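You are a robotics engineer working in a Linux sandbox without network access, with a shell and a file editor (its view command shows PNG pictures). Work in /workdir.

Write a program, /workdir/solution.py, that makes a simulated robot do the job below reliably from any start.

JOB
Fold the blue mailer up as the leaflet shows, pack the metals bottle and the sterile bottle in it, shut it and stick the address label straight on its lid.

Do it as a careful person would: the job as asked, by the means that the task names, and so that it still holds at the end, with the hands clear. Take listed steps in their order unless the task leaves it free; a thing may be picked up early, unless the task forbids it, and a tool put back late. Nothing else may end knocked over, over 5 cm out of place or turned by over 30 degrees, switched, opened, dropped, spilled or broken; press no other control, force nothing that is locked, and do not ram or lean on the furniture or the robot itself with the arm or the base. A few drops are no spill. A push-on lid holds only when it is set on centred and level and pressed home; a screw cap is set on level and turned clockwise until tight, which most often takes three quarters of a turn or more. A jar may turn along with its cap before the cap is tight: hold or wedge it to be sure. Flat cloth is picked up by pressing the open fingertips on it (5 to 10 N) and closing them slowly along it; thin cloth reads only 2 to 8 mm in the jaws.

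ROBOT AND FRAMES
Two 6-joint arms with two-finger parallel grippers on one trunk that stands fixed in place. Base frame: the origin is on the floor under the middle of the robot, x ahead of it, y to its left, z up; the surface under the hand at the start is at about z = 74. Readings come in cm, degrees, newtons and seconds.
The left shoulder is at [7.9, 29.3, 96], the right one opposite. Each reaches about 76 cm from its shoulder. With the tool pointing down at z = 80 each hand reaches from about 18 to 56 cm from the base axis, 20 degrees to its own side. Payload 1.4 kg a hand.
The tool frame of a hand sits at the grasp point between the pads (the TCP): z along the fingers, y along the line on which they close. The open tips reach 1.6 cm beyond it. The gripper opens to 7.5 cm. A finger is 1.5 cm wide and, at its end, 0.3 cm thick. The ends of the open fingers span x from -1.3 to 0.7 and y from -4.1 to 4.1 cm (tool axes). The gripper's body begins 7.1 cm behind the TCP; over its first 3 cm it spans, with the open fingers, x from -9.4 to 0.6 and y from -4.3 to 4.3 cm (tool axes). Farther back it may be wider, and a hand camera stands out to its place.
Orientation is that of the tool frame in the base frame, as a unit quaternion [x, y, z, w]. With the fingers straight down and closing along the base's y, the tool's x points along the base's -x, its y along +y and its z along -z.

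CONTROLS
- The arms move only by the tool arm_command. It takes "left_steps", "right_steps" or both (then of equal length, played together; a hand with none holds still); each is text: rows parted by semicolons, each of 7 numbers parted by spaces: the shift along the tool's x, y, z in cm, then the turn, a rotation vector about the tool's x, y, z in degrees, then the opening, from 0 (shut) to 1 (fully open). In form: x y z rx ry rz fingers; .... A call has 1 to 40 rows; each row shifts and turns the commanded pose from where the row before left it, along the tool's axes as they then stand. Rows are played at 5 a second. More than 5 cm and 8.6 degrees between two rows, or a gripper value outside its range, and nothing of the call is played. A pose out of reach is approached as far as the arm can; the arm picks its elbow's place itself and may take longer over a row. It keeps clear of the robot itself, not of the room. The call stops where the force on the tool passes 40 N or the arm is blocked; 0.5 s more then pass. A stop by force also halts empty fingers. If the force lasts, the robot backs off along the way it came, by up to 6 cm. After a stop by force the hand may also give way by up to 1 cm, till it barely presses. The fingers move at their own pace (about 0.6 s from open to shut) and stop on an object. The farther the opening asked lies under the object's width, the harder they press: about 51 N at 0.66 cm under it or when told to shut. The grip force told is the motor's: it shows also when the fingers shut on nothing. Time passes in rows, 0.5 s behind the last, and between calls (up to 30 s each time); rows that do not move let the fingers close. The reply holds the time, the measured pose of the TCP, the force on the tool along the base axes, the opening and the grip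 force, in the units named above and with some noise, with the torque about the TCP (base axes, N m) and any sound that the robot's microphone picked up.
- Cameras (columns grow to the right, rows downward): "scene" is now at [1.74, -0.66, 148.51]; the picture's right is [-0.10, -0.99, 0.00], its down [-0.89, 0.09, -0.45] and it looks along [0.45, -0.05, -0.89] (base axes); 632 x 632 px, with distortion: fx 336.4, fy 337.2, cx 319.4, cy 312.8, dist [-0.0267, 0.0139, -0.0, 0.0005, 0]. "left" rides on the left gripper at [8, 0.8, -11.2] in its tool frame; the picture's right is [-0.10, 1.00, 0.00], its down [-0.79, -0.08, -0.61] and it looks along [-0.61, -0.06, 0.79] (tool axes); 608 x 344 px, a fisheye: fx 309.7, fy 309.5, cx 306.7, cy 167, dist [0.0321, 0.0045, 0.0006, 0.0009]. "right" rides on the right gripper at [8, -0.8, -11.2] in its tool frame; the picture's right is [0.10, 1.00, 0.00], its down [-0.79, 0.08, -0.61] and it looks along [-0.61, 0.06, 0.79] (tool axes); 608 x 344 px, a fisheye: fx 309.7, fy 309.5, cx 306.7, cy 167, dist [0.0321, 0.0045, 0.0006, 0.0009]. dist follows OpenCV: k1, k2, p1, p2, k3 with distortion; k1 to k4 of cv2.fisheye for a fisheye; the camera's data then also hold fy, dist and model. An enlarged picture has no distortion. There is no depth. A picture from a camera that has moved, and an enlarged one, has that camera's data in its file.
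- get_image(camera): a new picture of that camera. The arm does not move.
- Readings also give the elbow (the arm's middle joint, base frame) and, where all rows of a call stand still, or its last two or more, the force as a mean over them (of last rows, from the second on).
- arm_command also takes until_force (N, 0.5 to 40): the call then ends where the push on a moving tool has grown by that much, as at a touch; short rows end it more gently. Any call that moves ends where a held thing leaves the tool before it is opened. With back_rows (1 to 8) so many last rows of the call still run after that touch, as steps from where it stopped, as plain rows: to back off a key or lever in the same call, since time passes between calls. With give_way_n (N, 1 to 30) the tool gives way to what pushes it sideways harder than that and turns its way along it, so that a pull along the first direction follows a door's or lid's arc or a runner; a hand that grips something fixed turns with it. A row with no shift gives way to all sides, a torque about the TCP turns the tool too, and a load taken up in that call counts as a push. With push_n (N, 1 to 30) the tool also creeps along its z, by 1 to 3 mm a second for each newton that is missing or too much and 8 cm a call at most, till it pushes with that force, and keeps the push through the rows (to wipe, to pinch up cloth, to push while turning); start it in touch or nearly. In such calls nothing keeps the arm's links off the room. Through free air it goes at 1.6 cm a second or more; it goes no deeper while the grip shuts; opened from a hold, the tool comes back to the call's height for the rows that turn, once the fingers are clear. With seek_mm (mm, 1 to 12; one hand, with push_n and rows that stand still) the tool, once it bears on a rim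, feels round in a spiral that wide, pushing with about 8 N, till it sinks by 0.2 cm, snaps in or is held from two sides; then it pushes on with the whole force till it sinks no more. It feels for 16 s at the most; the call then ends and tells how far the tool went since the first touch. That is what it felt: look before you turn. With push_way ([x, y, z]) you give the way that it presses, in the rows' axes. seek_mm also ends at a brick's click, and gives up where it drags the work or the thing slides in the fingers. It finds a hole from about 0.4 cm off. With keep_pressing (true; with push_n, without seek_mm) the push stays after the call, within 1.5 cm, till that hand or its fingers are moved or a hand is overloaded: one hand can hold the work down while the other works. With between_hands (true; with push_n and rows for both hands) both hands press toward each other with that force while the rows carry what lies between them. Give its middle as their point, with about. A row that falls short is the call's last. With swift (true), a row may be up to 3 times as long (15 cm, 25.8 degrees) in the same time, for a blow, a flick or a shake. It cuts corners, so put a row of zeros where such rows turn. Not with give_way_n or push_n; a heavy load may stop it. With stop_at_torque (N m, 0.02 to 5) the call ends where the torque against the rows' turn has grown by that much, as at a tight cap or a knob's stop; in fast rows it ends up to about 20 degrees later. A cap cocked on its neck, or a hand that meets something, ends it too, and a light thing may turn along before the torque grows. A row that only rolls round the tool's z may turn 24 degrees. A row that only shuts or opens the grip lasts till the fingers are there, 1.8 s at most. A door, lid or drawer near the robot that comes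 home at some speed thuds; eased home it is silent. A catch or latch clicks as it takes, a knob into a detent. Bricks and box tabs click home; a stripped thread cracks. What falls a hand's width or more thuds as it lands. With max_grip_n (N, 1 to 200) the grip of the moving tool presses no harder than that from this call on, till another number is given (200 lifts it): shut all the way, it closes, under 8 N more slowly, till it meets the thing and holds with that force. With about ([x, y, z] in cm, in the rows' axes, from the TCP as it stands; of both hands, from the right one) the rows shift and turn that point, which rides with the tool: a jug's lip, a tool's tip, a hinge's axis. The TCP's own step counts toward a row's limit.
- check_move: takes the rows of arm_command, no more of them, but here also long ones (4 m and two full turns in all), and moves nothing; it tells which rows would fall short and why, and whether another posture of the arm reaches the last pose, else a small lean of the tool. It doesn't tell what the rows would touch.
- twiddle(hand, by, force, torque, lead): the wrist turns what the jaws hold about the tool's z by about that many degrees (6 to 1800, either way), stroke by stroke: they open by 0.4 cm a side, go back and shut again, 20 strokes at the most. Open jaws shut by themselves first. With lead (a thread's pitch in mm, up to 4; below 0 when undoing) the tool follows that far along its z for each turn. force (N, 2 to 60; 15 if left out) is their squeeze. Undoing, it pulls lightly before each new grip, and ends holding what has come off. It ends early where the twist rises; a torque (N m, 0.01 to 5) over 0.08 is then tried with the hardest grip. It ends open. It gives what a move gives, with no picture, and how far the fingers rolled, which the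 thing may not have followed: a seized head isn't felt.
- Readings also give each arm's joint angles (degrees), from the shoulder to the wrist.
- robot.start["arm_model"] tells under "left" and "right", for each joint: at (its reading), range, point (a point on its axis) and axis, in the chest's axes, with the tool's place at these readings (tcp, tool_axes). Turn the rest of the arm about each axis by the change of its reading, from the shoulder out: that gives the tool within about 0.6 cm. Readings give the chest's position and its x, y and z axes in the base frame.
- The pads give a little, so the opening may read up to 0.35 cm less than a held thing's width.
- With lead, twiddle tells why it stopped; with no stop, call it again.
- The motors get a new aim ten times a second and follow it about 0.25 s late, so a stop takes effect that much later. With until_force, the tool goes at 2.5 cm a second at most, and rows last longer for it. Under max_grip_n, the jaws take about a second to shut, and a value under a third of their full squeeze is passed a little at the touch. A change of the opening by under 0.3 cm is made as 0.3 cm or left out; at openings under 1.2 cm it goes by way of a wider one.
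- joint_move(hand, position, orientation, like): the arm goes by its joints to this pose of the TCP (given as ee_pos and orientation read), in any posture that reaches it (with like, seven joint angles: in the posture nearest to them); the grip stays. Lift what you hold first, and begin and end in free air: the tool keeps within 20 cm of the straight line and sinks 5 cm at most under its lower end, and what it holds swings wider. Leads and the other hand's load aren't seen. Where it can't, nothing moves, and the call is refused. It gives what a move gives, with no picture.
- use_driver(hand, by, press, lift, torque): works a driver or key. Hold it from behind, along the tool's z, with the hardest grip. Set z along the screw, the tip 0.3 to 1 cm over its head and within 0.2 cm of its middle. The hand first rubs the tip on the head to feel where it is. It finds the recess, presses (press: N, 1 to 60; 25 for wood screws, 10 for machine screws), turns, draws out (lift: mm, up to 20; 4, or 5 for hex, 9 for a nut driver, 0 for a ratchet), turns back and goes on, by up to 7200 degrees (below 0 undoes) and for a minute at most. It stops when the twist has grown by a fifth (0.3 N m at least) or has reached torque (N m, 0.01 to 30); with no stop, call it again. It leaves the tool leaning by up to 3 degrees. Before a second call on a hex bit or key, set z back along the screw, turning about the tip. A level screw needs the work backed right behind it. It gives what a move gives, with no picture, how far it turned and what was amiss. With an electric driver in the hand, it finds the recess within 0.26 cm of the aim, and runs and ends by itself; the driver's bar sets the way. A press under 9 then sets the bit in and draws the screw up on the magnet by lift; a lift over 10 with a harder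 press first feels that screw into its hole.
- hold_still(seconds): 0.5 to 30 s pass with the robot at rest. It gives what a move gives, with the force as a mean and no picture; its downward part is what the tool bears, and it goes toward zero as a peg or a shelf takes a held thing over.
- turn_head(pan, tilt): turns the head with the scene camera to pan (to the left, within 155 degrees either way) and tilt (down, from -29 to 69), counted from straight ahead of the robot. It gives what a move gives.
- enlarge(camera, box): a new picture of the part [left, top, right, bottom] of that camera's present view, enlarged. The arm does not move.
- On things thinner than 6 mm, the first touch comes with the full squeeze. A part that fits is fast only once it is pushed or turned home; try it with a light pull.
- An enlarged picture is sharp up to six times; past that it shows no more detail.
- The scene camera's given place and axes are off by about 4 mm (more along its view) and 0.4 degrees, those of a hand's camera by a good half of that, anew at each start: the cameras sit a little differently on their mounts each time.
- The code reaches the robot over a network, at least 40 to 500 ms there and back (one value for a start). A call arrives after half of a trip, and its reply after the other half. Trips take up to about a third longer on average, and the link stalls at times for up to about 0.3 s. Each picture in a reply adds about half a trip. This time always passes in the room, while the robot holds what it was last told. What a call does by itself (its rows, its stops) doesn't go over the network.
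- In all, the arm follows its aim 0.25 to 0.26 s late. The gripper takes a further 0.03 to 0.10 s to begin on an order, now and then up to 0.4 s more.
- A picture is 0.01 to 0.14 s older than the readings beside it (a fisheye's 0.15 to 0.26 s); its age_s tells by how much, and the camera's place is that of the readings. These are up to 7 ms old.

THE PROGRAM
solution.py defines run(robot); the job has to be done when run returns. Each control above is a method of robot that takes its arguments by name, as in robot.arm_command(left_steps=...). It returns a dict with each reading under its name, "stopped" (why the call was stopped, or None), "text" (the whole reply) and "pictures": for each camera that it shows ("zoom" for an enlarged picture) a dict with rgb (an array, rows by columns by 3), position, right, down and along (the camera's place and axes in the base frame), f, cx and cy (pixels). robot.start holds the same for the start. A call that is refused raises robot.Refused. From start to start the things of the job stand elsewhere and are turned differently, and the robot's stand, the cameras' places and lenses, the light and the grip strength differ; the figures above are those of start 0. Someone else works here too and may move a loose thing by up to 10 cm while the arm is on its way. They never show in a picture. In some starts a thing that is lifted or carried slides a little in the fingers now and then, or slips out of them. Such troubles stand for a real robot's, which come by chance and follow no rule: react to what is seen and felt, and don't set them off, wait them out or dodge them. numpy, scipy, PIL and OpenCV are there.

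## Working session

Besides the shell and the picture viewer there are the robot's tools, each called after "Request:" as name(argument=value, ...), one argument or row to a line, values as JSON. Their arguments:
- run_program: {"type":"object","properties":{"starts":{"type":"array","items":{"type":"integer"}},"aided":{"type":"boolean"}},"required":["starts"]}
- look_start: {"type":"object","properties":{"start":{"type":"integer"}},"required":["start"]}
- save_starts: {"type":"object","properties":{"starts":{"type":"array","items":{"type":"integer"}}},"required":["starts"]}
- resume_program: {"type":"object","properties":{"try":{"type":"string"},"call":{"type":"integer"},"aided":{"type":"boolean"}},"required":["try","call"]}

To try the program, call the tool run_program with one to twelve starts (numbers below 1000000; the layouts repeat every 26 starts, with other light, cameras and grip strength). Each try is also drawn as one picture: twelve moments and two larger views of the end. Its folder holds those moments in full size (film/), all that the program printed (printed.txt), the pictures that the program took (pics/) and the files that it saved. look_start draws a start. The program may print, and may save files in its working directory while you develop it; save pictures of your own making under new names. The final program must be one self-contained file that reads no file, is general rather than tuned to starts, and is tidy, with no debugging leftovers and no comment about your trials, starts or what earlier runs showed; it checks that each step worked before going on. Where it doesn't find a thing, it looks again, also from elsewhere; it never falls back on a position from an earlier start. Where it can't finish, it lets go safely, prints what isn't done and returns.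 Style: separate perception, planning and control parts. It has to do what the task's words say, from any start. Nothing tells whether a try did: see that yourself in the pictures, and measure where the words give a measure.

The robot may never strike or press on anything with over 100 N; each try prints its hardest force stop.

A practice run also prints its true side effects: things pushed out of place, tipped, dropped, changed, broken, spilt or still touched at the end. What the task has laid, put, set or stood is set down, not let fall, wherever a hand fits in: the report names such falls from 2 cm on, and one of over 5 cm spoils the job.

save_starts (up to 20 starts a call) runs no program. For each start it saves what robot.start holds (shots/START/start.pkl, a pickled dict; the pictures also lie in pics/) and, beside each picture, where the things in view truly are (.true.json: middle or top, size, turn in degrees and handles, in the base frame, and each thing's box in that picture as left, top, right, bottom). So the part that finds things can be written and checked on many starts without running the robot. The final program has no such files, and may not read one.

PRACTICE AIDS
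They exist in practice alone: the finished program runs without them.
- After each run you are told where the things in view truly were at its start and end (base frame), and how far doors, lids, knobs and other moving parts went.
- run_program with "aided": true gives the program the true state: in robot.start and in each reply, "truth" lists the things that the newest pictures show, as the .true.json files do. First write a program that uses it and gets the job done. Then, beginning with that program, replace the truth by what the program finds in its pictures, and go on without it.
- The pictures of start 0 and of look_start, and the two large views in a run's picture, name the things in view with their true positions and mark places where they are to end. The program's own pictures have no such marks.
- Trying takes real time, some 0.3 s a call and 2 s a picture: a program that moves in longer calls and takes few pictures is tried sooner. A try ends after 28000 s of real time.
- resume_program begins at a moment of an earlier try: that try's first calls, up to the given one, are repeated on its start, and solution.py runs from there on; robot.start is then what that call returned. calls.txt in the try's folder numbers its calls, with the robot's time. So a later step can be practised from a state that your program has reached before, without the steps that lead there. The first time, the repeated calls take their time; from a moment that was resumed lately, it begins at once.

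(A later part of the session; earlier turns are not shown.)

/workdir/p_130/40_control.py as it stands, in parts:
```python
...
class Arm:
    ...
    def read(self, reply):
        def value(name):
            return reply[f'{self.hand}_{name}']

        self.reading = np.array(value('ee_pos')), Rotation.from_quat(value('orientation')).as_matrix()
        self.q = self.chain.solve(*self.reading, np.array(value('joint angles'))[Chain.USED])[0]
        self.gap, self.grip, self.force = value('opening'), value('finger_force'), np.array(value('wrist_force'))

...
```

```bash
cd /workdir && cat p/50_job.py
```

```text
# ======================================================================================================
# The job
# ======================================================================================================

BOTTLES = tuple(CAP_CHANNEL)
HEAD_TILT = 62
TUCK_REST = 58


def both(parts, value):
    return {f'{hand} {part}': value for hand in HANDS for part in parts}


class Job:
    """The steps in their order. Each is checked with the cameras, and tried again if it didn't work."""

    def __init__(self, body):
        self.body, self.scene = body, Scene(body)
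        self.hands, self.bench = Hands(body, self.scene), self.scene.bench
        self.chains = {hand: arm.chain for hand, arm in body.arms.items()}

    @property
    def mailer(self):
        return self.scene.mailer

    @property
    def angles(self):
        return self.scene.mailer.angles

    def expect(self, angles):
        self.scene.mailer = self.mailer.folded(angles)

    def steps(self):
        return {'finding the things': self.survey,
                'laying the blank square': self.lay_out,
                'checking the arms against the blank': self.calibrate,
                'raising the front and back walls': self.raise_walls,
                'turning the ears in': self.fold_ears,
                'rolling the side walls': self.roll_sides,
                'folding the wings and the tuck flap': self.fold_lid_flaps,
                'packing the bottles': self.pack,
                'shutting the lid': self.shut,
                'sticking the label on': self.stick_label}

    def run(self):
        left = self.steps()
        try:
            for name, step in self.steps().items():
                step()
                del left[name]
        except Trouble as trouble:
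            print(f'Stopped because {trouble}. Not done: {", ".join(left)}.')
            self.hands.withdraw()
        with contextlib.suppress(Trouble):
            self.hands.park()

    # ---- What the steps share ----

    def insist(self, fault, work, look, done, passable=None, tries=4):
        """Works and looks till the work is done; after the last try a passable result will do."""
        for _ in range(tries):
            if done():
                return
            try:
                work()
            except Trouble:
                self.hands.withdraw()
            look()
        if not (passable or done)():
            raise Trouble(fault)

    def look(self, ranges=None, guesses=({},)):
        self.hands.rest()
        if self.scene.look(ranges, guesses) < 0.85:
            self.hands.park()
            turn = 60 if self.angles['front'] > 65 else 180
            self.scene.mailer = self.scene.finder(self.body.overview()).search(self.mailer, 25, turn)
            if self.scene.look(ranges, guesses) < 0.7:
                raise Trouble('the mailer does not look as it should')
        if self.angles['base'] > 30:
            self.hands.set_level()
            self.hands.rest()
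            self.scene.look(ranges, guesses)

    def find(self, *names):
        """Looks for things; for those that aren't seen at once, again with the head turned and the arms elsewhere."""
        for out, pan in ((8, 0), (0, 14), (10, -14)):
            self.hands.park(out)
            view = self.body.turn_head(pan, HEAD_TILT)
            names = [name for name in names if not self.scene.find(view, name)]
            if not names:
                break
        if pan:
            self.body.turn_head(0, HEAD_TILT)
        if names:
            raise Trouble(f'the {names[0]} is not to be seen')

    def hand_for(self, thing):
        return 'left' if thing.origin[1] > self.mailer.origin[1] else 'right'

    def set_aside(self, name, card, suits):
        bottle, others = self.bench.bottles[name], self.bench.balls(name)
        hand = self.hand_for(bottle)
        plan = plan_carry(self.chains[hand], hand, bottle, spots_aside(hand, bottle, self.bench, others, card, suits),
                          ASIDE_LEANS, np.vstack([others, card_balls(self.mailer, 0.6)]))
        if not plan:
            raise Trouble(f'the {name} is out of reach')
        self.hands.carry(name, plan)

    def clear_away(self, path, needs):
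        """Sets aside the bottles that are in the way of the mailer on a path, or of the hands' aims."""
        card = np.vstack([pose.cloud()[::3] for pose in path])

        def clear(bottle):
            return not in_the_way(self.chains, bottle, card, needs)

        for name in [name for name, bottle in self.bench.bottles.items() if not is_inside(self.mailer, bottle)]:
            self.insist(f'the {name} is in the way', lambda: self.set_aside(name, card, clear), lambda: self.find(name),
                        lambda: clear(self.bench.bottles[name]), lambda: True, tries=2)

    def make_room(self, needs, hands=HANDS, from_edge=6.0, ample=9.0):
        """Moves the mailer and the bottles as a step needs it, and gives the hand that suits the step best.

        Needs gives the aims of the step for a mailer and a leading hand.
        """
        for _ in range(3):
            start = self.mailer
            square = start.moved(*start.origin[:2], FACING) if abs(wrap(start.yaw - FACING)) > 6 else start
            places = {hand: best_place(self.chains, square, self.bench, needs(square, hand), from_edge, ample) for hand in hands}
            hand = min(hands, key=lambda each: places[each][1])
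            goal = places[hand][0]
            path = straight_path(start, goal.world(MIDDLE), wrap(goal.yaw - start.yaw))
            self.clear_away(path, needs(goal, hand))
            if not goal.near(start, 1, 1):
                self.move_mailer(path)
            if goal.near(self.mailer, 2.5, 7):
                break
        return hand

    def move_mailer(self, path):
        try:
            if self.angles['lid'] > 20 and min(self.angles[f'{hand} outer'] for hand in HANDS) > 80:
                self.hands.shift(path)
            elif self.angles['front'] > 65:
                self.hands.tow(towing_hand(self.chains, path, self.bench.balls()), path)
            else:
                self.hands.slide(sliding_stroke(path), path, 11)
        except Trouble:
            self.hands.withdraw()
        self.look()

    # ---- Getting ready ----

    def survey(self):
        self.hands.park()
        self.scene.survey_bench(self.body.turn_head(0, HEAD_TILT))
        self.find('mailer', 'label', *BOTTLES)

    def lay_out(self):
        """Turns the blank's front wall to the robot, which takes a fingertip of each hand."""
        goal = best_place(self.chains, Mailer(40, 4, FACING), self.bench, {}, FRONT_ON_TABLE)[0]

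        def work():
            slip = np.clip(0.4 * wrap(FACING - self.mailer.yaw), -12, 12)
            path = turning_path(self.mailer, goal.moved(*goal.origin[:2], FACING + slip), self.bench)
            stroke = turning_stroke(self.chains, path, self.bench)
            self.clear_away(path, stroke)
            self.hands.slide(stroke, path, 9)

        self.insist('the blank does not turn', work, self.look, lambda: goal.near(self.mailer, 5, 7),
                    lambda: goal.near(self.mailer, 12, 20), tries=10)

    def calibrate(self):
        """Finds the head camera's error, and each arm's from its camera's pictures of the flat blank."""
        self.hands.park()
        self.scene.look()
        self.scene.calibrate_head()
        for hand in HANDS:
            misfits = []
            self.insist(f'the {hand} camera does not find the blank', lambda: misfits.append(self.hands.calibrate(hand)),
                        lambda: (self.hands.park(), self.scene.look()), lambda: min(misfits, default=9) < 1.0,
                        lambda: bool(misfits), tries=3)

    # ---- Folding ----

    def prise(self, flap, creases, hands, tops, enough, least, from_edge=6.0):
        """Lifts a flat flap till its creases keep so much of a bend that a finger gets under it."""
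        tops = itertools.chain(tops, itertools.repeat(tops[-1]))

        def work():
            top = next(tops)
            hand = self.make_room(lambda mailer, each: Prising(mailer, each, flap).needs(top), hands, from_edge)
            self.hands.prise(Prising(self.mailer, hand, flap), top)

        def lifted(angle):
            return lambda: sum(self.angles[name] for name in creases) >= angle

        self.insist(f'the {creases[0]} flap does not come up', work, lambda: self.look(dict.fromkeys(creases, (0, 36))),
                    lifted(enough), lifted(least), tries=6)

    def fold_wall(self, fold, enough, least, ear_angle=None):
        """Pushes the front or the back wall round; past upright its ears meet the side flaps and bend outward."""
        name, ears = fold.panel, [f'{fold.panel} ear']

        def work():
            hand = self.make_room(fold.needs)
            other, excess = OTHER[hand], 0.0
            if name == 'front' and self.angles[name] < 30:
                excess = self.hands.touch_off(hand, self.mailer.aim((SIDE[hand] * 5.5, -2, 0), attitude(hand, *fold.keys[0][3:]), 0), CARD)
                self.hands.rest([hand])
            self.hands.pin({other: fold.pin(self.mailer, other)}, fold.force, OPEN_APPROACH)
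            self.hands.push_round(fold, hand, excess)
            self.expect({name: max(rest_after(fold.keys[-1][0]), self.angles[name])} | (both(ears, ear_angle) if ear_angle else {}))
            self.hands.rest([hand])
            self.hands.unpin([other], OPEN_APPROACH)

        ranges = {name: (0, 110)} | both(ears, (-60, 30)) | ({'lid': (-18, 30)} | both(['wing'], (-18, 42)) if name == 'back' else {})
        self.insist(f'the {name} wall does not stay up', work, lambda: self.look(ranges),
                    lambda: self.angles[name] >= enough, lambda: self.angles[name] >= least)

    def raise_walls(self):
        self.prise('front', ['front'], HANDS, (25, 37), 13, 9, FRONT_ON_TABLE)
        if self.angles['back'] + self.angles['base'] < 14:
            hand = self.make_room(lambda mailer, each: {each: Prising(mailer, each, 'back ear').needs(34)[each]
                                                        + Prising(mailer, each, 'back').needs(49)[each]})
            self.prise('back ear', [f'{hand} back ear'], [hand], (36, 42), 9, 6)
            self.prise('back', ['back', 'base'], [hand], (49,), 14, 10)
        self.fold_wall(BACK_UP, 38, 30)
        self.fold_wall(FRONT_OVER, 83, 76, -36)
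        self.fold_wall(BACK_OVER, 83, 76, -25)

    def fold_ears(self):
        for hand in HANDS:
            self.fold_ears_of(hand)

    def fold_ears_of(self, hand):
        other, ears = OTHER[hand], {fold.name(hand): fold for fold in (BACK_EAR, FRONT_EAR)}

        def below(angle):
            return [name for name in ears if self.angles[name] < angle]

        def needs(mailer, _):
            return {hand: [aim for name in below(72) for aim in ears[name].needs(mailer, hand)[hand]], other: [base_pin(mailer, other)]}

        def work():
            self.make_room(needs, [hand])
            self.hands.pin({other: base_pin(self.mailer, other)}, 24)
            for name in below(72):
                self.hands.push_round(ears[name], hand)
                self.expect({name: 82})
            self.hands.unpin([other])

        ranges = dict.fromkeys(ears, (-30, 102)) | dict.fromkeys(('front', 'back'), (70, 100))
        self.insist(f'the {hand} ears do not stay in', work, lambda: self.look(ranges), lambda: not below(72), lambda: not below(55))

    def roll_sides(self):
        """A wing that is bent forward only lets the side flap pass while the back wall still leans back."""
        for hand in sorted(HANDS, key=lambda hand: -self.angles[f'{hand} wing']):
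            self.roll_side(hand)

    def roll_side(self, hand):
        """A side wall is locked when both its tabs have clicked and it stays upright."""
        creases = [f'{hand} {part}' for part in ('inner', 'top', 'outer')]
        locked, sprung, flat = (dict(zip(creases, angles)) for angles in ((90, 90, 90), (70, 30, 50), (0, 0, 0)))
        locked |= dict.fromkeys(('front', 'back', f'{hand} front ear', f'{hand} back ear'), 90)

        def clicked():
            return self.body.clicks >= 2

        def upright():
            return self.angles[creases[2]] > 80

        def work():
            self.make_room(lambda mailer, _: SideWall(mailer, hand).needs(), [hand])
            wall = SideWall(self.mailer, hand)
            self.body.clicks *= upright()
            self.hands.raise_side(wall)
            self.hands.lock_side(wall, clicked)

        def look():
            self.look({creases[2]: (0, 96)}, [locked, sprung, flat])
            if upright() and clicked():
                self.expect(locked)
            elif self.angles[creases[2]] > 30:
                self.expect(dict(zip(creases, (60, 40))))

        self.insist(f'the {hand} wall does not lock', work, look, lambda: clicked() and upright(), tries=5)
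        self.scene.locked |= set(locked)

    def fold_lid_flaps(self):
        """One hand holds the lid while the other folds; the jaws get the firmer hold over the flatter wing."""
        wings = {hand: f'{hand} wing' for hand in HANDS}

        def work():
            more_bent = [hand for hand in HANDS if self.angles[wings[hand]] > self.angles[wings[OTHER[hand]]] - 8]
            hand = self.make_room(lid_flap_needs, more_bent)
            other, hands = OTHER[hand], self.hands
            flat = self.angles[wings[other]] < 30
            if flat:
                hands.hold_lid(other)
            else:
                hands.take_front_wall(hand)
                hands.pinch_wing(other)
                hands.leave_front_wall(hand)
            if self.angles['tuck'] < 35:
                hands.push_round(TUCK, hand)
                self.expect({'tuck': TUCK_REST})
            hands.pinch_wing(hand)
            if flat:
                hands.let_go_of_lid(other)
                hands.pinch_wing(other)
            for each in (other, hand):
                hands.let_go_of_wing(each)
            self.expect(both(['wing'], 103))

        def folded(wing):
            return lambda: min(self.angles[name] for name in wings.values()) >= wing and self.angles['tuck'] >= 35

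        def look():
            self.look({'lid': (-18, 30)} | both(['wing'], (-30, 110)), [{'tuck': TUCK_REST}, {'tuck': 5}])
            self.hands.look_from_side()

        self.insist("the lid's flaps do not stay in", work, look, folded(85), folded(75))
        self.scene.locked |= set(wings.values())

    # ---- Packing, shutting and labelling ----

    def laying_grip(self):
        hand = self.hand_for(self.bench.feeder)
        return LabelGrip(hand, label_grip(self.chains[hand], hand, self.bench.feeder).heading, 22)

    def make_room_to_finish(self):
        """Puts the mailer where it can stay for the last three steps, and gives the hand that shuts it best."""
        laying, packing = self.laying_grip(), {self.hand_for(bottle) for bottle in self.bench.bottles.values()}

        def needs(mailer, hand):
            steps = Shutting(mailer, hand).needs(), laying_needs(mailer, laying)
            return {each: [aim for step in steps for aim in step[each]] + packing_needs(mailer, each) * (each in packing) for each in HANDS}

        return self.make_room(needs, ample=17)

    def pack(self):
        self.find(*BOTTLES)
        self.make_room_to_finish()
        for name in sorted(BOTTLES, key=lambda name: np.linalg.norm(self.bench.bottles[name].origin - self.mailer.origin)):
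            self.insist(f'the {name} is not in the mailer', lambda: self.pack_bottle(name), lambda: (self.find(*BOTTLES), self.scene.look({'lid': (-18, 30)})),
                        lambda: is_inside(self.mailer, self.bench.bottles[name]), tries=5)
        self.bench.bottles.clear()

    def pack_bottle(self, name):
        """Sets a bottle in the mailer; one that lies so that no grip serves for this is first laid down elsewhere."""
        hand, others = self.hand_for(self.bench.bottles[name]), self.bench.loose(name)
        slot = max((-SIDE[hand] * SLOT, SIDE[hand] * SLOT), key=lambda u: min(6, distance([self.mailer.world((u, 0, 1.5))], others)))
        balls = np.vstack([self.bench.balls(name), card_balls(self.mailer, 0.6)])

        def packing(bottle):
            return plan_carry(self.chains[hand], hand, bottle, spots_inside(self.mailer, hand, slot), PACKING_LEANS, balls)

        plan = packing(self.bench.bottles[name])
        if plan:
            self.hands.carry(name, plan)
        else:
            self.set_aside(name, self.mailer.cloud(), packing)

    def shut(self):
        shut, hand = {'lid': 90, 'tuck': 90} | both(['wing'], 92), self.make_room_to_finish

        def look(*guesses):
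            self.look({'lid': (-18, 90)}, [{}, *guesses])
            self.hands.look_from_side()

        def lid(angle):
            return lambda: self.angles['lid'] >= angle

        self.hands.look_from_side()
        self.insist('the lid does not bend', lambda: self.hands.bend_lid(hand()), lambda: look({'lid': 32}), lid(24), lid(12), tries=3)
        self.insist('the lid does not stay shut', lambda: self.hands.shut(hand()), lambda: look(shut, {'lid': 48}), lid(83))
        self.expect(shut)

    def stick_label(self):
        self.find('label')
        laying, taken = self.laying_grip(), []
        hand = laying.hand

        def take():
            self.make_room(lambda mailer, _: laying_needs(mailer, laying), [hand])
            self.hands.take_label(label_grip(self.chains[hand], hand, self.bench.feeder))
            self.hands.travel(hand, laying.laying(label_place(self.mailer))[0])
            if not self.scene.label_near(self.bench.feeder, FEEDER_TOP):
                taken.append(hand)

        self.insist('the label does not come off its feeder', take, lambda: taken or (self.find('label'), self.look()), lambda: taken)
        if self.scene.has_moved():
            self.look()
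        self.hands.lay_label(laying)
        self.hands.rest([hand])
        self.hands.rub_label(OTHER[hand])
        self.look()
        label = self.scene.label_near(label_place(self.mailer), LID_TOP)
        if not label or abs(wrap(label.yaw - self.mailer.yaw)) > 8:
            raise Trouble('the label is not seen straight on the lid')


def run(robot):
    Job(Body(robot)).run()
```

```bash
cd /workdir && cat p/40_control.py p/45_scene.py
```

```text
# ======================================================================================================
# Control
# ======================================================================================================

class Stopped(Trouble):
    """The robot stopped a move; the hands that moved no longer press."""


class Arm:
    """One arm: where it truly is, where it is aimed, and the commands that take it there.

    The joints are soft and stick, so each is commanded beyond its goal by its dead band, in the way that it
    moves, and further by the angle that makes the wanted push. The dead band grows with the joint's load.
    """

    BAND_PER_LOAD = np.array([.12, .12, .12, .5, .8, .8])
    TRIM_LIMIT = np.array([1.2, 1.5, 1.5, 5, 5, 3])

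    def __init__(self, start, hand):
        self.hand, self.chain, self.errors = hand, Chain(start, hand), Errors()
        self.bands = {1: np.array([.45, .1, .12, .5, .65, .75]), -1: -np.array([.45, .48, .4, .7, .88, .82])}
        self.lessons = {1: np.ones(6), -1: np.ones(6)}
        self.sense, self.travel, self.band, self.trim, self.torque = np.zeros((5, 6))
        self.read(start)
        self.command, self.goal, self.sent = self.q.copy(), self.q.copy(), self.reading
        self.aim = self.actual.but(gap=min(JAW, self.gap))

    def read(self, reply):
        def value(name):
            return reply[f'{self.hand}_{name}']

        self.reading = np.array(value('ee_pos')), Rotation.from_quat(value('orientation')).as_matrix()
        self.q = self.chain.solve(*self.reading, np.array(value('joint angles'))[Chain.USED])[0]
        self.gap, self.grip, self.force = value('opening'), value('finger_force'), np.array(value('wrist_force'))

    def slack(self, q, sense):
        return self.errors.slack(self.chain.load(q) - self.torque, sense)

    @property
    def actual(self):
        p, r = self.chain.pose(self.q + self.slack(self.q, self.sense))
        return Aim(p + TIP * r[:, 2] + self.errors.base, r, self.gap)

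    def believe(self, errors):
        self.errors = errors
        self.aim = self.actual.but(gap=self.aim.gap)
        self.goal = self.q.copy()

    def commands(self, way):
        """The pose to command for each aim of a way."""
        poses, turned_at = [], self.goal if self.trim.any() else self.q
        self.travel = np.zeros(6)
        for aim in way:
            _, axes, jac = self.chain.jacobian(self.goal)
            self.torque = jac.T @ np.r_[aim.push, aim.twist + np.cross(TIP * axes[:, 2], aim.push)] / 100
            slack = self.slack(self.goal, self.sense / 2)
            self.goal = self.chain.solve(aim.tcp - self.errors.base, aim.axes, self.goal + slack)[0] - slack
            step = self.goal - turned_at
            moves = np.abs(step) > 0.06
            sense = np.where(moves, np.sign(step), self.sense)
            self.travel = self.travel * (sense == self.sense) + np.abs(step) * moves
            self.sense, turned_at = sense, np.where(moves, self.goal, turned_at)
            self.band = (self.bands[1] * (sense > 0) + self.bands[-1] * (sense < 0)
                         + sense * self.BAND_PER_LOAD * np.abs(self.chain.load(self.goal) - self.torque))
            lead = self.band - self.errors.backlash * sense / 2 + self.trim + np.degrees(self.torque / Chain.STIFFNESS)
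            command = self.goal + lead / max(1, np.linalg.norm(jac[:3] @ np.radians(lead)) / Chain.MOST_LEAD)
            self.command = np.clip(command, self.chain.limits[:, 0] + 0.3, self.chain.limits[:, 1] - 0.3)
            tcp, axes = self.chain.pose(self.command)
            poses.append((tcp + max(0, -from_trunk(tcp, axes)) * X, axes, aim.gap))
        self.aim = way[-1]
        return poses

    def learn_bands(self, q_before):
        """After a move through free air, the lag of each joint that moved is its dead band."""
        moved = (self.travel > 0.8) & (np.abs(self.q - q_before) > 0.5)
        for sense, band in self.bands.items():
            taught = moved & (self.sense == sense)
            self.lessons[sense] = np.minimum(self.lessons[sense] + taught, 8)
            band += np.clip(self.command - self.q - self.band, -0.6, 0.6) * taught / self.lessons[sense]

    def take_up_lag(self, gain=0.8):
        """Adds what the joints lag behind their goal to the commands that follow."""
        lag = self.goal - self.errors.backlash * self.sense / 2 - self.q
        self.trim = np.clip(self.trim + gain * lag, -self.TRIM_LIMIT, self.TRIM_LIMIT)

    def lost_track(self):
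        return np.abs(self.command - self.q - self.band).max() > 3.0

    def way(self, aims, speed, turn, rows):
        """One aim a row from the present aim through the given ones, easing out at the end."""
        way, last = [self.aim], self.aim
        for aim in aims:
            aim = within_reach(self.chain, aim.with_gap(last.gap) if aim.gap is None else aim)
            count = rows or int(np.ceil(max(np.linalg.norm(aim.tcp - last.tcp) / speed,
                                            np.linalg.norm(rotvec_of(last.axes.T @ aim.axes)) / turn,
                                            np.linalg.norm(aim.push - last.push) / 4, 1) - 1e-6))
            way += [last.toward(aim, (i + 1) / count) for i in range(count)]
            last = aim
        before = Aim(way[-2].tip, way[-2].axes, last.gap, last.push, last.twist)
        size = max(np.linalg.norm(last.tcp - before.tcp) / 0.35, np.linalg.norm(rotvec_of(before.axes.T @ last.axes)))
        parts = (.5, .8, .93) if size > 3 else (.6, .88) if size > 1.5 else ()
        return way[1:-1] + [before.toward(last, part) for part in parts] + [last]


class Body:
    """The robot's two arms and cameras."""

    FULL_GRIP = 200

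    def __init__(self, robot):
        self.robot = robot
        self.arms = {hand: Arm(robot.start, hand) for hand in HANDS}
        self.reply = robot.start
        self.head_error = np.zeros(6)
        self.head_picture = None
        self.clicks = 0

    def call(self, control, **arguments):
        self.reply = getattr(self.robot, control)(**arguments)
        self.clicks += sum(line.count('click') for line in self.reply['text'].splitlines() if line.startswith('heard'))
        if 'left_ee_pos' in self.reply:
            for arm in self.arms.values():
                arm.read(self.reply)
        return self.reply

    def turn_head(self, pan, tilt):
        self.call('turn_head', pan=pan, tilt=tilt)
        return self.overview()

    def overview(self):
        self.head_picture = self.call('get_image', camera='scene')['pictures']['scene']
        return View(self.head_picture, self.head_error)

    def zoom(self, centre, half):
        """An enlarged picture of the head camera that shows so many cm to each side of a point."""
        whole = View(self.head_picture, self.head_error)
        size = np.array(whole.rgb.shape[1::-1])
        side = min(size.min(), int(2 * half * whole.focal[0] / ((centre - whole.pose[0]) @ whole.pose[1][:, 2])))
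        corner = np.clip(whole.project(centre) - side / 2, 0, size - side).astype(int)
        reply = self.call('enlarge', camera='scene', box=[*corner.tolist(), *(corner + side).tolist()])
        return View(reply['pictures']['zoom'], self.head_error)

    def hand_view(self, hand):
        """A picture of a hand's camera, placed where the arm's errors say that it truly is."""
        self.call('hold_still', seconds=0.5)
        view, arm = View(self.call('get_image', camera=hand)['pictures'][hand]), self.arms[hand]
        view.pose = Sighting(view, arm).camera(arm.errors)
        return view

    def move(self, aims, speed=2.0, turn=5.0, rows=None, grip=FULL_GRIP, free=False, trimmed=False, holding=False):
        """Takes each hand through its aims; speed and turn are per row."""
        before = {hand: self.arms[hand].q.copy() for hand in aims}
        for hand in aims:
            self.arms[hand].trim *= trimmed
        poses = {hand: self.arms[hand].commands(self.arms[hand].way(way if isinstance(way, list) else [way],
                                                                    speed, turn, rows))
                 for hand, way in aims.items()}
        self._play(poses, grip, holding)
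        if free:
            for hand in aims:
                arm = self.arms[hand]
                if arm.lost_track():
                    self.reset(hand)
                else:
                    arm.learn_bands(before[hand])

    def reach(self, hand, aims, **options):
        """Takes a hand through aims against a load, and presses on while it lags behind the last."""
        arm = self.arms[hand]
        for way in (aims, aims[-1:] * 2, aims[-1:] * 2):
            self.move({hand: way}, trimmed=True, **options)
            arm.take_up_lag(0.6)
            if np.linalg.norm(arm.actual.tip - arm.aim.tip) < 0.6:
                break

    def follow(self, hand, aims, lead=2, braced=False, **options):
        """Takes a hand along aims against a load, never aiming far ahead of where it has got to.

        If braced, the other hand, which holds the work, pushes back; gives the aim that relaxes it.
        """
        arm, reached, aimed = self.arms[hand], 0, -1
        holding = {OTHER[hand]: self.arms[OTHER[hand]].aim} if braced else {}
        tips = np.array([aim.tip for aim in aims])
        for _ in range(len(aims) // lead + 6):
            aimed, first = min(max(aimed, reached + lead), len(aims) - 1), max(aimed, reached - 1) + 1
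            way = aims[min(first, aimed):aimed + 1]
            self.move({hand: way} | {other: [held.against(aim) for aim in way] for other, held in holding.items()},
                      trimmed=True, **options)
            reached = int(np.linalg.norm(tips - arm.actual.tip, axis=1).argmin())
            if reached == len(aims) - 1:
                break
            if reached > aimed + 2:
                arm.trim *= 0
            else:
                arm.take_up_lag()
        return holding

    def reset(self, hand):
        """Commands the arm's present pose outright, so that the robot's aim is known again."""
        arm = self.arms[hand]
        pose = arm.reading
        try:
            self.call('joint_move', hand=hand, position=pose[0].tolist(),
                      orientation=Rotation.from_matrix(pose[1]).as_quat().tolist())
        except self.robot.Refused:
            pose = arm.chain.pose(arm.q + arm.band)
        arm.sent, arm.command = pose, arm.chain.solve(*pose, arm.q)[0]
        arm.believe(arm.errors)

    def _in_step(self, poses):
        """The hands' poses as lists of equal length, with steps that are too long divided."""
        rows, last = {hand: [] for hand in poses}, {hand: self.arms[hand].sent for hand in poses}
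        for i in range(max(map(len, poses.values()))):
            goal = {hand: way[min(i, len(way) - 1)] for hand, way in poses.items()}
            turn = {hand: rotvec_of(last[hand][1].T @ goal[hand][1]) for hand in poses}
            count = 1 + int(max(max(np.linalg.norm(goal[hand][0] - last[hand][0]) / 4.8,
                                    np.linalg.norm(turn[hand]) / 8.3) for hand in poses))
            for hand in poses:
                (p, r), (end, _, gap) = last[hand][:2], goal[hand]
                rows[hand] += [(p + (end - p) * k / count, r @ turn_of(turn[hand] * k / count), gap)
                               for k in range(1, count + 1)]
            last = goal
        return rows

    def _play(self, poses, grip, holding):
        """Plays the poses. The robot also stops where mere card slips out of the jaws; from there the move goes on."""
        while any(poses.values()):
            rows, steps = self._in_step(poses), {}
            for hand, way in rows.items():
                arm, text = self.arms[hand], []
                for p, r, gap in way[:40]:
                    at, axes = arm.sent
                    numbers = [*axes.T @ (p - at), *rotvec_of(axes.T @ r), np.clip(gap / JAW, 0, 1)]
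                    text.append(' '.join(f'{number:.4f}' for number in numbers))
                    arm.sent = p, r
                steps[hand + '_steps'] = ';'.join(text)
            stopped, played = self.call('arm_command', max_grip_n=grip, **steps)['stopped'], 40
            if stopped and (holding or 'left the tool' not in stopped):
                self._take_stop(rows)
                raise Stopped(stopped)
            if stopped:
                played = min(int(stopped.split()[3]), len(way) - 1)
                rows |= {hand: [(*arm.sent, arm.aim.gap)] * len(way) for hand, arm in self.arms.items() if hand not in rows}
                for arm in self.arms.values():
                    arm.sent = arm.reading
            poses = {hand: way[played:] for hand, way in rows.items()}

    def _take_stop(self, moved):
        """After a stop both arms are aimed where they are; a hand that held the work down presses again."""
        pushes = {hand: arm.aim.push for hand, arm in self.arms.items() if hand not in moved}
        for arm in self.arms.values():
            arm.sent, arm.command = arm.reading, arm.q.copy()
            arm.believe(arm.errors)
        for hand, push in pushes.items():
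            if push.any():
                self.move({hand: self.arms[hand].aim.but(push=push)})


class Scene:
    """What the cameras have told of the mailer and of the things round it."""

    def __init__(self, body):
        self.body, self.mailer, self.bench = body, Mailer(42, 0, FACING), Bench()
        self.other_blue, self.locked = np.zeros((0, 3)), set()

    def finder(self, view):
        return MailerFinder(view, self.other_blue)

    def close_up(self):
        cloud = self.mailer.cloud()
        return self.body.zoom((cloud.min(0) + cloud.max(0)) / 2, 27)

    def look(self, ranges=None, guesses=({},)):
        """Brings the mailer up to date; ranges gives the angles that creases may have, and guesses their likely ones."""
        finder, guesses = self.finder(self.close_up()), [self.mailer.folded(angles) for angles in guesses]
        if 5 < self.mailer.angles['base'] + self.mailer.angles['back'] < 65:
            guesses = [guess.resting_on(name) for guess in guesses for name in ('base', 'back')]
        self.mailer, overlap = max((finder.fit(guess, ranges or {}, self.locked) for guess in guesses), key=lambda fit: fit[1])
        return overlap

    def label_near(self, guess, height, slope=0.0):
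        return fit_label(self.body.zoom(guess.world(height * Z), 12), guess, height, slope)

    def has_moved(self):
        return self.finder(self.close_up()).stray(self.mailer) > 0.1

    def check_unmoved(self):
        if self.has_moved():
            raise Trouble('the mailer is no longer where it was')

    def find(self, view, name):
        """Looks for a thing in a wide view, and then closely at each place where it may be; tells whether it was found."""
        if name == 'mailer':
            self.mailer = self.finder(view).search(self.mailer, 35, 180)
            return self.look() > 0.85
        if name == 'label':
            fits = (self.label_near(guess, FEEDER_TOP) for guess in spot_labels(view, self.bench.edge))
        else:
            fits = (fit_bottle(self.body.zoom(guess.origin, 12), name, guess) for guess in spot_bottles(view, name))
        found = next(filter(None, itertools.islice(fits, 3)), None)
        if found and name == 'label':
            self.bench.feeder = found
        elif found:
            self.bench.bottles[name] = found
        return bool(found)

    def survey_bench(self, view):
        self.bench.edge = table_edge(view)
        self.bench.leaflet, self.other_blue = find_leaflet(view)

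    def calibrate_head(self):
        view = self.close_up()
        self.body.head_error = fit_head(view, self.mailer)
        view.pose = view.corrected(self.body.head_error)
        self.mailer = self.finder(view).refine(self.mailer, {})
```

```bash
cd /workdir && cat p/48_hands.py
```

```text
class Hands:
    """The moves that the job is made of. Each begins and ends in free air, unless it takes hold of something."""

    def __init__(self, body, scene):
        self.body, self.scene, self.arms = body, scene, body.arms

    # ---- Free air ----

    def travel(self, hand, aim, carrying=None, grip=Body.FULL_GRIP):
        """A move round whatever is in the way; carrying names a bottle that is in the hand."""
        arm, other = self.arms[hand], self.arms[OTHER[hand]]
        balls = np.vstack([card_balls(self.scene.mailer, 0.6), self.scene.bench.balls(carrying)])
        aim = within_reach(arm.chain, aim.with_gap(arm.aim.gap) if aim.gap is None else aim)
        route, _ = Surroundings(arm.chain, hand, other.chain, other.aim, balls).route(arm.aim.but(), aim, 4.5 if carrying else 2.5)
        self.body.move({hand: route}, speed=2 if carrying else 3.5, turn=5 if carrying else 7.5, grip=grip,
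                       free=not carrying, holding=bool(carrying))

    def go(self, aims):
        for hand, aim in aims.items():
            if np.linalg.norm(self.arms[hand].aim.tip - aim.tip) > 3:
                self.travel(hand, aim)

    def rest(self, hands=HANDS):
        self.go({hand: rest_aim(hand, self.scene.mailer) for hand in hands})

    def park(self, out=0.0):
        self.go({hand: park_aim(hand, out) for hand in HANDS})

    def withdraw(self):
        """Stops pushing, lets go and backs off along the fingers, after a move that went wrong."""
        low = {hand: arm.actual.but(gap=arm.aim.gap) for hand, arm in self.arms.items() if arm.aim.tip[2] < TABLE + 16}
        with contextlib.suppress(Trouble):
            self.body.move(low, rows=4)
        for hand in low:
            with contextlib.suppress(Trouble):
                loose = self.arms[hand].actual.but(gap=min(JAW, self.arms[hand].gap + 1.5))
                self.body.move({hand: loose}, rows=5)
                self.body.move({hand: loose.but(3 * Z - 4 * loose.axes[:, 2])}, speed=1)

    def let_go(self, hand, gap):
        """Eases the grip and the push together and then opens the jaws; gives the aim at which the hand is left."""
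        arm = self.arms[hand]
        held, loose = arm.aim, arm.actual.but(gap=gap)
        easing = [held.toward(loose, part).with_gap(arm.gap - 0.33) for part in (0.25, 0.5, 0.7, 0.85)]
        self.body.move({hand: easing + [loose] * 4}, rows=1)
        return arm.aim

    def calibrate(self, hand):
        """Learns an arm's errors from its camera's pictures of the flat blank; gives their misfit in pixels."""
        arm, blank, sightings = self.arms[hand], self.scene.mailer, []
        for aim in sighting_aims(arm.chain, hand, blank, self.scene.bench.balls()):
            self.travel(hand, aim)
            sighting = Sighting(self.body.hand_view(hand), arm)
            if sighting.match(blank, arm.errors):
                sightings.append(sighting)
        self.scene.check_unmoved()
        if len(sightings) < 5:
            raise Trouble('too few pictures show the blank')
        errors, misfits = fit_arm(blank, sightings)
        arm.believe(errors)
        return np.mean(misfits)

    # ---- Pressing and sliding ----

    def press(self, aims, force):
        """Stands fingertips, which are just over their aims, on the card and keeps them pressing."""
        self.body.move({hand: [aim, aim.but(push=-force * Z)] for hand, aim in aims.items()}, speed=0.5)
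        for _ in range(2):
            self.body.move({hand: self.arms[hand].actual.but(gap=aim.gap, push=-force * Z) for hand, aim in aims.items()}, rows=2)

    def pin(self, aims, force, approach=PIN_APPROACH):
        """Holds the mailer down at each hand's aim; approach gives the shifts that lead there."""
        ways = {hand: shifted(self.scene.mailer, hand, aim, approach) for hand, aim in aims.items()}
        for hand, way in ways.items():
            self.travel(hand, way[0])
        self.scene.check_unmoved()
        self.body.move({hand: way[1:] for hand, way in ways.items()}, free=True)
        self.press(aims, force)
        self.scene.mailer = self.scene.mailer.resting_on('base')

    def unpin(self, hands, approach=PIN_APPROACH):
        here = {hand: self.arms[hand].actual.but(gap=self.arms[hand].aim.gap) for hand in hands}
        self.body.move({hand: shifted(self.scene.mailer, hand, here[hand], [(0, 0, 0), *approach[::-1]]) for hand in hands})

    def set_level(self):
        """Presses the base down again when the blank has tipped onto its back wall."""
        mailer = self.scene.mailer
        hand = 'left' if mailer.origin[1] > 0 else 'right'
        self.pin({hand: base_pin(mailer, hand, 0, 2)}, 6, TIPPED_APPROACH)
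        self.unpin([hand])

    def slide(self, stroke, path, force):
        """Drags the mailer along a path, as far as the stroke goes, with fingertips that press on it."""
        self.pin({hand: aims[0] for hand, aims in stroke.items()}, force)
        lifts = {hand: (self.arms[hand].aim.tip - aims[0].tip) * Z for hand, aims in stroke.items()}
        self.body.move({hand: dragging([aim.but(lifts[hand]) for aim in aims], force) for hand, aims in stroke.items()}, rows=3)
        self.scene.mailer = path[min(map(len, stroke.values())) - 1].resting_on('base')
        self.unpin(stroke)

    def take_front_wall(self, hand):
        aim = on_front_wall(self.scene.mailer, hand, 4.5)
        self.travel(hand, aim.but(6 * Z))
        self.scene.check_unmoved()
        self.body.move({hand: aim}, free=True)
        self.body.move({hand: aim.with_gap(0)}, rows=5)
        self.scene.mailer = self.scene.mailer.resting_on('base')

    def leave_front_wall(self, hand):
        here = self.arms[hand].actual
        self.body.move({hand: [here.but(gap=0), here.but(gap=4.5)]}, rows=4)
        self.body.move({hand: here.but(7 * Z, gap=4.5)})

    def tow(self, hand, path):
        """Takes the mailer along a path by its front wall."""
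        self.take_front_wall(hand)
        aims = [on_front_wall(pose, hand) for pose in path]
        self.body.move({hand: [aim.but(0.4 * Z) for aim in aims] + aims[-1:]}, speed=1, turn=3)
        self.scene.mailer = path[-1].resting_on('base')
        self.leave_front_wall(hand)

    def shift(self, path):
        """Takes the folded box along a path between the two hands."""
        for hand in HANDS:
            self.travel(hand, at_side_wall(path[0], hand, 3).but(5 * Z))
        self.scene.check_unmoved()
        self.body.move({hand: at_side_wall(path[0], hand, 2) for hand in HANDS}, free=True)
        self.body.move({hand: [at_side_wall(path[0], hand)] + [at_side_wall(pose, hand, 0, 4) for pose in path] for hand in HANDS}, rows=3)
        self.scene.mailer = path[-1]
        self.body.move({hand: [at_side_wall(path[-1], hand, off) for off in (0, 3)] for hand in HANDS}, rows=4)

    def touch_off(self, hand, aim, height=0.0):
        """How much too high the fingertips are read, as felt on a surface of that height under an aim."""
        low = aim.but(Z * (TABLE + height + standoff(aim.axes, Z) - aim.tip[2]))
        self.travel(hand, low.but(6 * Z))
        self.body.move({hand: low.but(1.2 * Z)}, free=True)
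        self.body.move({hand: [low, low.but(-0.4 * Z, push=-3 * Z)]}, speed=0.4)
        excess = self.arms[hand].actual.tip[2] - low.tip[2]
        self.body.move({hand: low.but((excess + 1) * Z)}, speed=0.4)
        return excess

    # ---- Folding ----

    def prise(self, plan, top):
        """Lifts the edge of a flat flap by tilting the hand so far."""
        hand, move, press = plan.hand, self.body.move, plan.press
        snug, rest = plan.span - 0.9, 0.45 * top
        self.travel(hand, plan.aim(-1, 0.6, 8))
        self.scene.check_unmoved()
        move({hand: plan.aim(-1, 0.6, 1)}, free=True)
        move({hand: [plan.aim(-1, 0.6), plan.aim(-1, 0.6, 0, 8, None, 0.4)]}, speed=0.3)
        pinching = ([plan.aim(-1, 0, 0, 8, snug, 0.4)] * 3
                    + [plan.aim(-1, 0, 0, force, snug, 3 / force) for force in np.linspace(8, press, 4)])
        tilting = ([plan.aim(-1, -0.3, 0, press, plan.shut, 3 / press)] * 2
                   + [plan.aim(tilt, -0.3, 0, press, plan.shut, max(0, 0.1 - tilt / 20)) for tilt in range(1, top + 1, 3)])
        easing = ([plan.aim(tilt, -0.3, 0, press, plan.shut, 0) for tilt in np.arange(top - 2, rest, -3)]
                  + [plan.aim(rest, -0.3, 0, press / 2, plan.shut, 0)])
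        move({hand: pinching}, rows=1, grip=plan.grip)
        with contextlib.suppress(Stopped):
            move({hand: tilting}, rows=1, grip=plan.grip)
        move({hand: easing}, rows=1, grip=plan.grip)
        wide = min(JAW, self.arms[hand].gap + 1.4)
        move({hand: plan.aim(rest, -0.3, 0, 0, wide)}, rows=4)
        move({hand: [plan.aim(rest, -0.3, 2, 0, wide), plan.aim(10, 0, 8, 0, wide)]})

    def push_round(self, fold, hand, excess=0.0):
        """Pushes a panel round its crease; the mailer has to be held."""
        mailer = self.scene.mailer
        before, forth, back, after = fold.in_reach(self.arms[hand].chain, mailer, hand).aims(mailer, hand)
        self.travel(hand, before[0])
        self.body.move({hand: [aim.but(excess * Z) for aim in before[1:]]}, free=True)
        relaxed = self.body.follow(hand, [aim.but(excess * Z, push=aim.push) for aim in forth], fold.lead, fold.braced, speed=fold.speed)
        self.body.move({hand: back + after} | relaxed, speed=1.3)

    def raise_side(self, wall):
        """Rolls a side wall over its ears, and keeps it between the jaws."""
        hand, other, move, mailer = wall.hand, OTHER[wall.hand], self.body.move, wall.mailer
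        arm, wedge, roll, holding = self.arms[hand], wall.wedge(), wall.roll(), on_front_wall(mailer, other).but(push=-10 * Z)
        self.take_front_wall(other)
        if mailer.angles[hand + ' outer'] < 30:
            self.travel(hand, wedge[0].but(5 * Z))
            move({hand: wedge[0]}, free=True)
            move({other: on_front_wall(mailer, other, 0, wall.TILT).but(0.3 * Z)}, turn=2)
            move({hand: wedge[1]}, speed=1.2)
            move({other: holding}, turn=2)
            self.body.follow(hand, wedge[2:], lead=2, speed=1)
        else:
            self.travel(hand, shifted(mailer, hand, roll[0], [(3, 0, 2)])[0])
            move({hand: roll[0], other: holding})
        for aim in roll[1:-1]:
            move({hand: aim}, speed=0.65, grip=25, trimmed=aim is not roll[1])
            arm.take_up_lag(0.6)
        if arm.actual.tip[2] > arm.aim.tip[2] + 1.5:
            raise Trouble('the side wall does not go round')
        self.leave_front_wall(other)
        self.rest([other])
        move({hand: roll[-1]}, speed=0.65, grip=25, trimmed=True)
        move({hand: roll[-1].with_gap(0)}, rows=5, trimmed=True)
        if not 0.3 < arm.gap < 2:
            raise Trouble('the side wall does not fold double')
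        if arm.gap > 1:
            move({hand: wall.rocked(10, 30)}, rows=6)

    def lock_side(self, wall, clicked):
        """Leans the jaws in, farther and farther, till the tabs of the wall between them have clicked."""
        hand, move = wall.hand, self.body.move
        for fresh_grips in (2, 1, 0):
            move({hand: wall.rocked(0)}, rows=5)
            for lean in (-12, -17, -22, -27, -32):
                if not clicked():
                    move({hand: wall.rocked(lean, -150)}, rows=6)
            loose = self.let_go(hand, 3.4)
            if clicked() or not fresh_grips:
                break
            move({hand: [wall.rocked(0).but(gap=gap) for gap in (2.2, 0)]}, rows=6, grip=25)
        move({hand: loose.but(-8 * loose.axes[:, 2])})

    def hold_lid(self, hand):
        """Takes the standing lid between the jaws, reaching over a wing that is still flat."""
        mailer = self.scene.mailer
        self.travel(hand, beside_lid(mailer, hand))
        self.scene.check_unmoved()
        self.body.move({hand: [astride_lid(mailer, hand, out, 3, 6) for out in (0.5, -2.2)]}, free=True)
        self.body.move({hand: astride_lid(mailer, hand, -2.2, 0, 0)}, rows=6)

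    def let_go_of_lid(self, hand):
        self.body.move({hand: astride_lid(self.scene.mailer, hand, -2.2, 3, 6)}, rows=5)
        self.body.move({hand: beside_lid(self.scene.mailer, hand)})

    def pinch_wing(self, hand):
        """Takes a wing round its crease and holds it to the lid; the mailer has to be held till then.

        If the jaws shut on the lid alone, the finger went too wide round the wing; if on nothing, it stayed behind the lid.
        """
        arm, mailer = self.arms[hand], self.scene.mailer
        for _ in range(3):
            aims = wing_wrap(mailer, hand)
            self.travel(hand, shifted(mailer, hand, aims[0], [(3, 0.5, 4)])[0])
            self.body.move({hand: aims[0]}, free=True)
            relaxed = self.body.follow(hand, aims, lead=4, braced=True, speed=1.2)
            self.body.move({hand: astride_lid(mailer, hand, -2.2, 0.2, 0)} | relaxed, rows=7)
            if arm.gap > 1.6 * CARD:
                return
            too_wide = arm.gap > 0.3 * CARD
            if too_wide:
                self.let_go_of_lid(hand)
            else:
                self.body.move({hand: shifted(mailer, hand, arm.aim, [(0, 1.5, 0), (7, 2, 2)])})
            mailer = mailer.moved(*mailer.world((0.7 if too_wide else -0.7) * Y)[:2], mailer.yaw)
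        raise Trouble('the wing slips off the finger')

    def let_go_of_wing(self, hand):
        aims = [aim.but(push=aim.push / 2) for aim in wing_wrap(self.scene.mailer, hand, 1.6)[:-7:-1]]
        self.body.move({hand: aims[0]}, rows=6)
        self.body.move({hand: aims + shifted(self.scene.mailer, hand, aims[-1], [(2, 0, 0)])}, speed=0.4)
        self.body.move({hand: shifted(self.scene.mailer, hand, aims[-1], [(6, 0, 4)])}, speed=1.2)

    def look_from_side(self):
        """Brings the angles of the lid and the tuck flap up to date with a hand's camera."""
        mailer = self.scene.mailer
        hand = max(HANDS, key=lambda each: room(self.arms[each].chain, side_view(mailer, each)))
        self.travel(hand, side_view(mailer, hand))
        self.scene.mailer = fit_lid(self.body.hand_view(hand), mailer)

    def bend_lid(self, hand):
        (far, near), forth, back = Shutting(self.scene.mailer, hand).bending()
        self.travel(hand, far)
        self.scene.check_unmoved()
        self.body.move({hand: near}, free=True)
        self.body.follow(hand, forth, speed=0.8)
        self.body.move({hand: back}, speed=1)

    def shut(self, hand):
        """Shuts the lid; the tuck flap's spring pushes the mailer back against the other hand."""
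        other, mailer, move = OTHER[hand], self.scene.mailer, self.body.move
        stop = backstop(mailer, other)
        self.pin({other: stop}, 16, BACKSTOP_APPROACH)
        play = (self.arms[other].actual.tip - stop.tip) @ mailer.axes[:, 1]
        plan = Shutting(mailer.moved(*mailer.world(play * Y)[:2], mailer.yaw), hand)
        far, near = plan.approach()
        self.travel(hand, far)
        move({hand: near}, free=True)
        for aims in plan.leading():
            self.body.reach(hand, aims, speed=0.8)
        for aim in plan.pressing():
            move({hand: aim}, speed=0.5)
        loose = self.arms[hand].actual.but(gap=JAW)
        move({hand: [loose, loose.but(3 * Z)]}, speed=0.5)
        move({hand: loose.but(14 * Z)})
        self.unpin([other], BACKSTOP_APPROACH)

    # ---- Bottles ----

    BOTTLE_GRIP = 18

    def carry(self, name, plan):
        """Takes a bottle where the hand's camera sees it and sets it down at the plan's goal.

        It is put back if the mailer has been moved meanwhile, or if it lands on something.
        """
        hand, bottles = plan.hand, self.scene.bench.bottles
        move = functools.partial(self.body.move, grip=self.BOTTLE_GRIP, holding=True)
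        self.travel(hand, plan.taking(bottles[name])[0])
        seen = fit_bottle(self.body.hand_view(hand), name, bottles[name], 3, 20)
        if not seen:
            raise Trouble(f'the {name} is no longer where it was')
        _, over, down = plan.taking(seen)
        move({hand: [over, down]}, speed=1)
        move({hand: down.with_gap(0)}, rows=7)
        if not BOTTLE - 0.6 < self.arms[hand].gap < BOTTLE + 0.5:
            raise Trouble(f'the {name} was not gripped')
        back = [down.but(height * Z, gap=0) for height in LOWERING]
        move({hand: back[0]}, speed=1)
        for way, bottles[name] in ((plan.setting(), plan.goal), (back, seen)):
            self.travel(hand, way[0], name, self.BOTTLE_GRIP)
            if way is not back and self.scene.has_moved():
                continue
            move({hand: way[1:-1]}, speed=1.2)
            move({hand: way[-1].but(push=-2 * Z)}, speed=0.4)
            if way is back or self.arms[hand].actual.tip[2] < way[-1].tip[2] + 1.4:
                break
            move({hand: way[-2::-1]}, speed=1.2)
        loose = self.arms[hand].actual.but(0.1 * Z, gap=BOTTLE + 1.2)
        self.body.move({hand: loose}, rows=4)
        self.body.move({hand: [loose.but(-5 * loose.axes[:, 2]), loose.but(Z - 11 * loose.axes[:, 2])]}, speed=1.2)

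    # ---- Label ----

    def take_label(self, grip):
        hand, move, bench = grip.hand, self.body.move, self.scene.bench
        self.travel(hand, grip.taking(bench.feeder)[0].but(4 * Z))
        seen = fit_label(self.body.hand_view(hand), bench.feeder, FEEDER_TOP, turn=10)
        if not seen:
            raise Trouble('the label is no longer where it was')
        before, under, closing, held = grip.taking(seen)
        move({hand: before}, free=True)
        move({hand: under}, speed=0.6)
        move({hand: [closing, held]}, rows=5)
        move({hand: grip.peeling(seen)}, speed=0.5)

    def line_up_label(self, grip):
        """Holds the label over its place; gives that place as the hand has to aim at it."""
        place = aimed = label_place(self.scene.mailer)
        expected, height, slope = grip.hovering(place)
        for _ in range(2):
            self.body.move({grip.hand: grip.laying(aimed)[0]}, speed=0.6)
            seen = self.scene.label_near(expected, height, slope)
            if seen:
                aside = seen.local(expected.origin)[0]
                aimed = Frame(*aimed.world(aside * X)[:2], aimed.yaw + wrap(expected.yaw - seen.yaw))
        return aimed

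    def lay_label(self, grip):
        """Lays the held label on the lid; the other hand holds it there while the fingers come off its glue."""
        hand, other, move, mailer = grip.hand, OTHER[grip.hand], self.body.move, self.scene.mailer
        self.go({hand: grip.laying(label_place(mailer))[0]})
        place = self.line_up_label(grip)
        laying = grip.laying(place)
        move({hand: laying[:2]}, speed=0.6)
        move({hand: laying[2:]}, speed=0.4)
        self.pin({other: on_label(mailer, other, 1.6)}, 14, LABEL_APPROACH)
        loose, clear, lifted = grip.leaving(place)
        move({hand: loose}, rows=6)
        move({hand: clear}, speed=0.3)
        move({hand: lifted})

    def rub_label(self, hand):
        """Presses the label on, place by place, with a hand that already stands on it."""
        for v in (3.2, 0, -1.6, -3.2):
            here, aim = self.arms[hand].aim, on_label(self.scene.mailer, hand, v)
            self.body.move({hand: [here.but(), here.but(1.8 * Z), aim.but(1.8 * Z), aim] + [aim.but(push=-8 * Z)] * 2}, speed=0.6)
        self.unpin([hand], LABEL_APPROACH)
```

```bash
cd /workdir && cat p/[0-9]*.py > /tmp/all.py && python3 - <<'E'
import ast,collections,re
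src=open('/tmp/all.py').read()
t=ast.parse(src)
defs=collections.defaultdict(list); uses=collections.Counter()
for n in ast.walk(t):
    if isinstance(n,(ast.FunctionDef,ast.ClassDef)): defs[n.name].append(n.lineno)
    elif isinstance(n,ast.Name):
        if isinstance(n.ctx,ast.Store): defs[n.id].append(n.lineno)
        else: uses[n.id]+=1
    elif isinstance(n,ast.Attribute):
        if isinstance(n.ctx,ast.Store): defs[n.attr].append(n.lineno)
        else: uses[n.attr]+=1
    elif isinstance(n,ast.arg): defs[n.arg].append(n.lineno)
    elif isinstance(n,ast.alias): defs[(n.asname or n.name).split('.')[0]].append(n.lineno)
for k,v in defs.items():
    if not uses[k] and not k.startswith('__') and k!='_': print('unused',k,v)
# unused args/locals per function
for f in ast.walk(t):
    if isinstance(f,ast.FunctionDef):
        loads={n.id for n in ast.walk(f) if isinstance(n,ast.Name) and isinstance(n.ctx,ast.Load)}
        st={n.id for n in ast.walk(f) if isinstance(n,ast.Name) and isinstance(n.ctx,ast.Store)}|{a.arg for a in f.args.args}
        u=st-loads-{'_','self'}
        if u: print('local',f.name,f.lineno,u)
L=src.splitlines()
print([(i+1,len(l)) for i,l in enumerate(L) if len(l)>132])
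print(len(L),len(src))
E
grep -n "#" /tmp/all.py | grep -v "====" | head -80
```

```text
local learn_bands 1764 {'band'}
[(566, 138), (955, 138), (1503, 136), (1654, 135), (2135, 139), (2179, 137), (2590, 139), (2598, 134), (2624, 136), (2635, 133), (2719, 140), (2727, 159), (2734, 133), (2757, 135), (2773, 134)]
2786 137353
20:# Geometry and models
404:# Perception
893:# Planning
937:# ---- Reach and room ----
1131:# ---- Sliding the mailer ----
1253:# ---- Folding ----
1530:# ---- Bottles and label ----
1693:# Control
2015:    # ---- Free air ----
2071:    # ---- Pressing and sliding ----
2149:    # ---- Folding ----
2299:    # ---- Bottles ----
2334:    # ---- Label ----
2383:# The job
2438:    # ---- What the steps share ----
2533:    # ---- Getting ready ----
2565:    # ---- Folding ----
2707:    # ---- Packing, shutting and labelling ----
```

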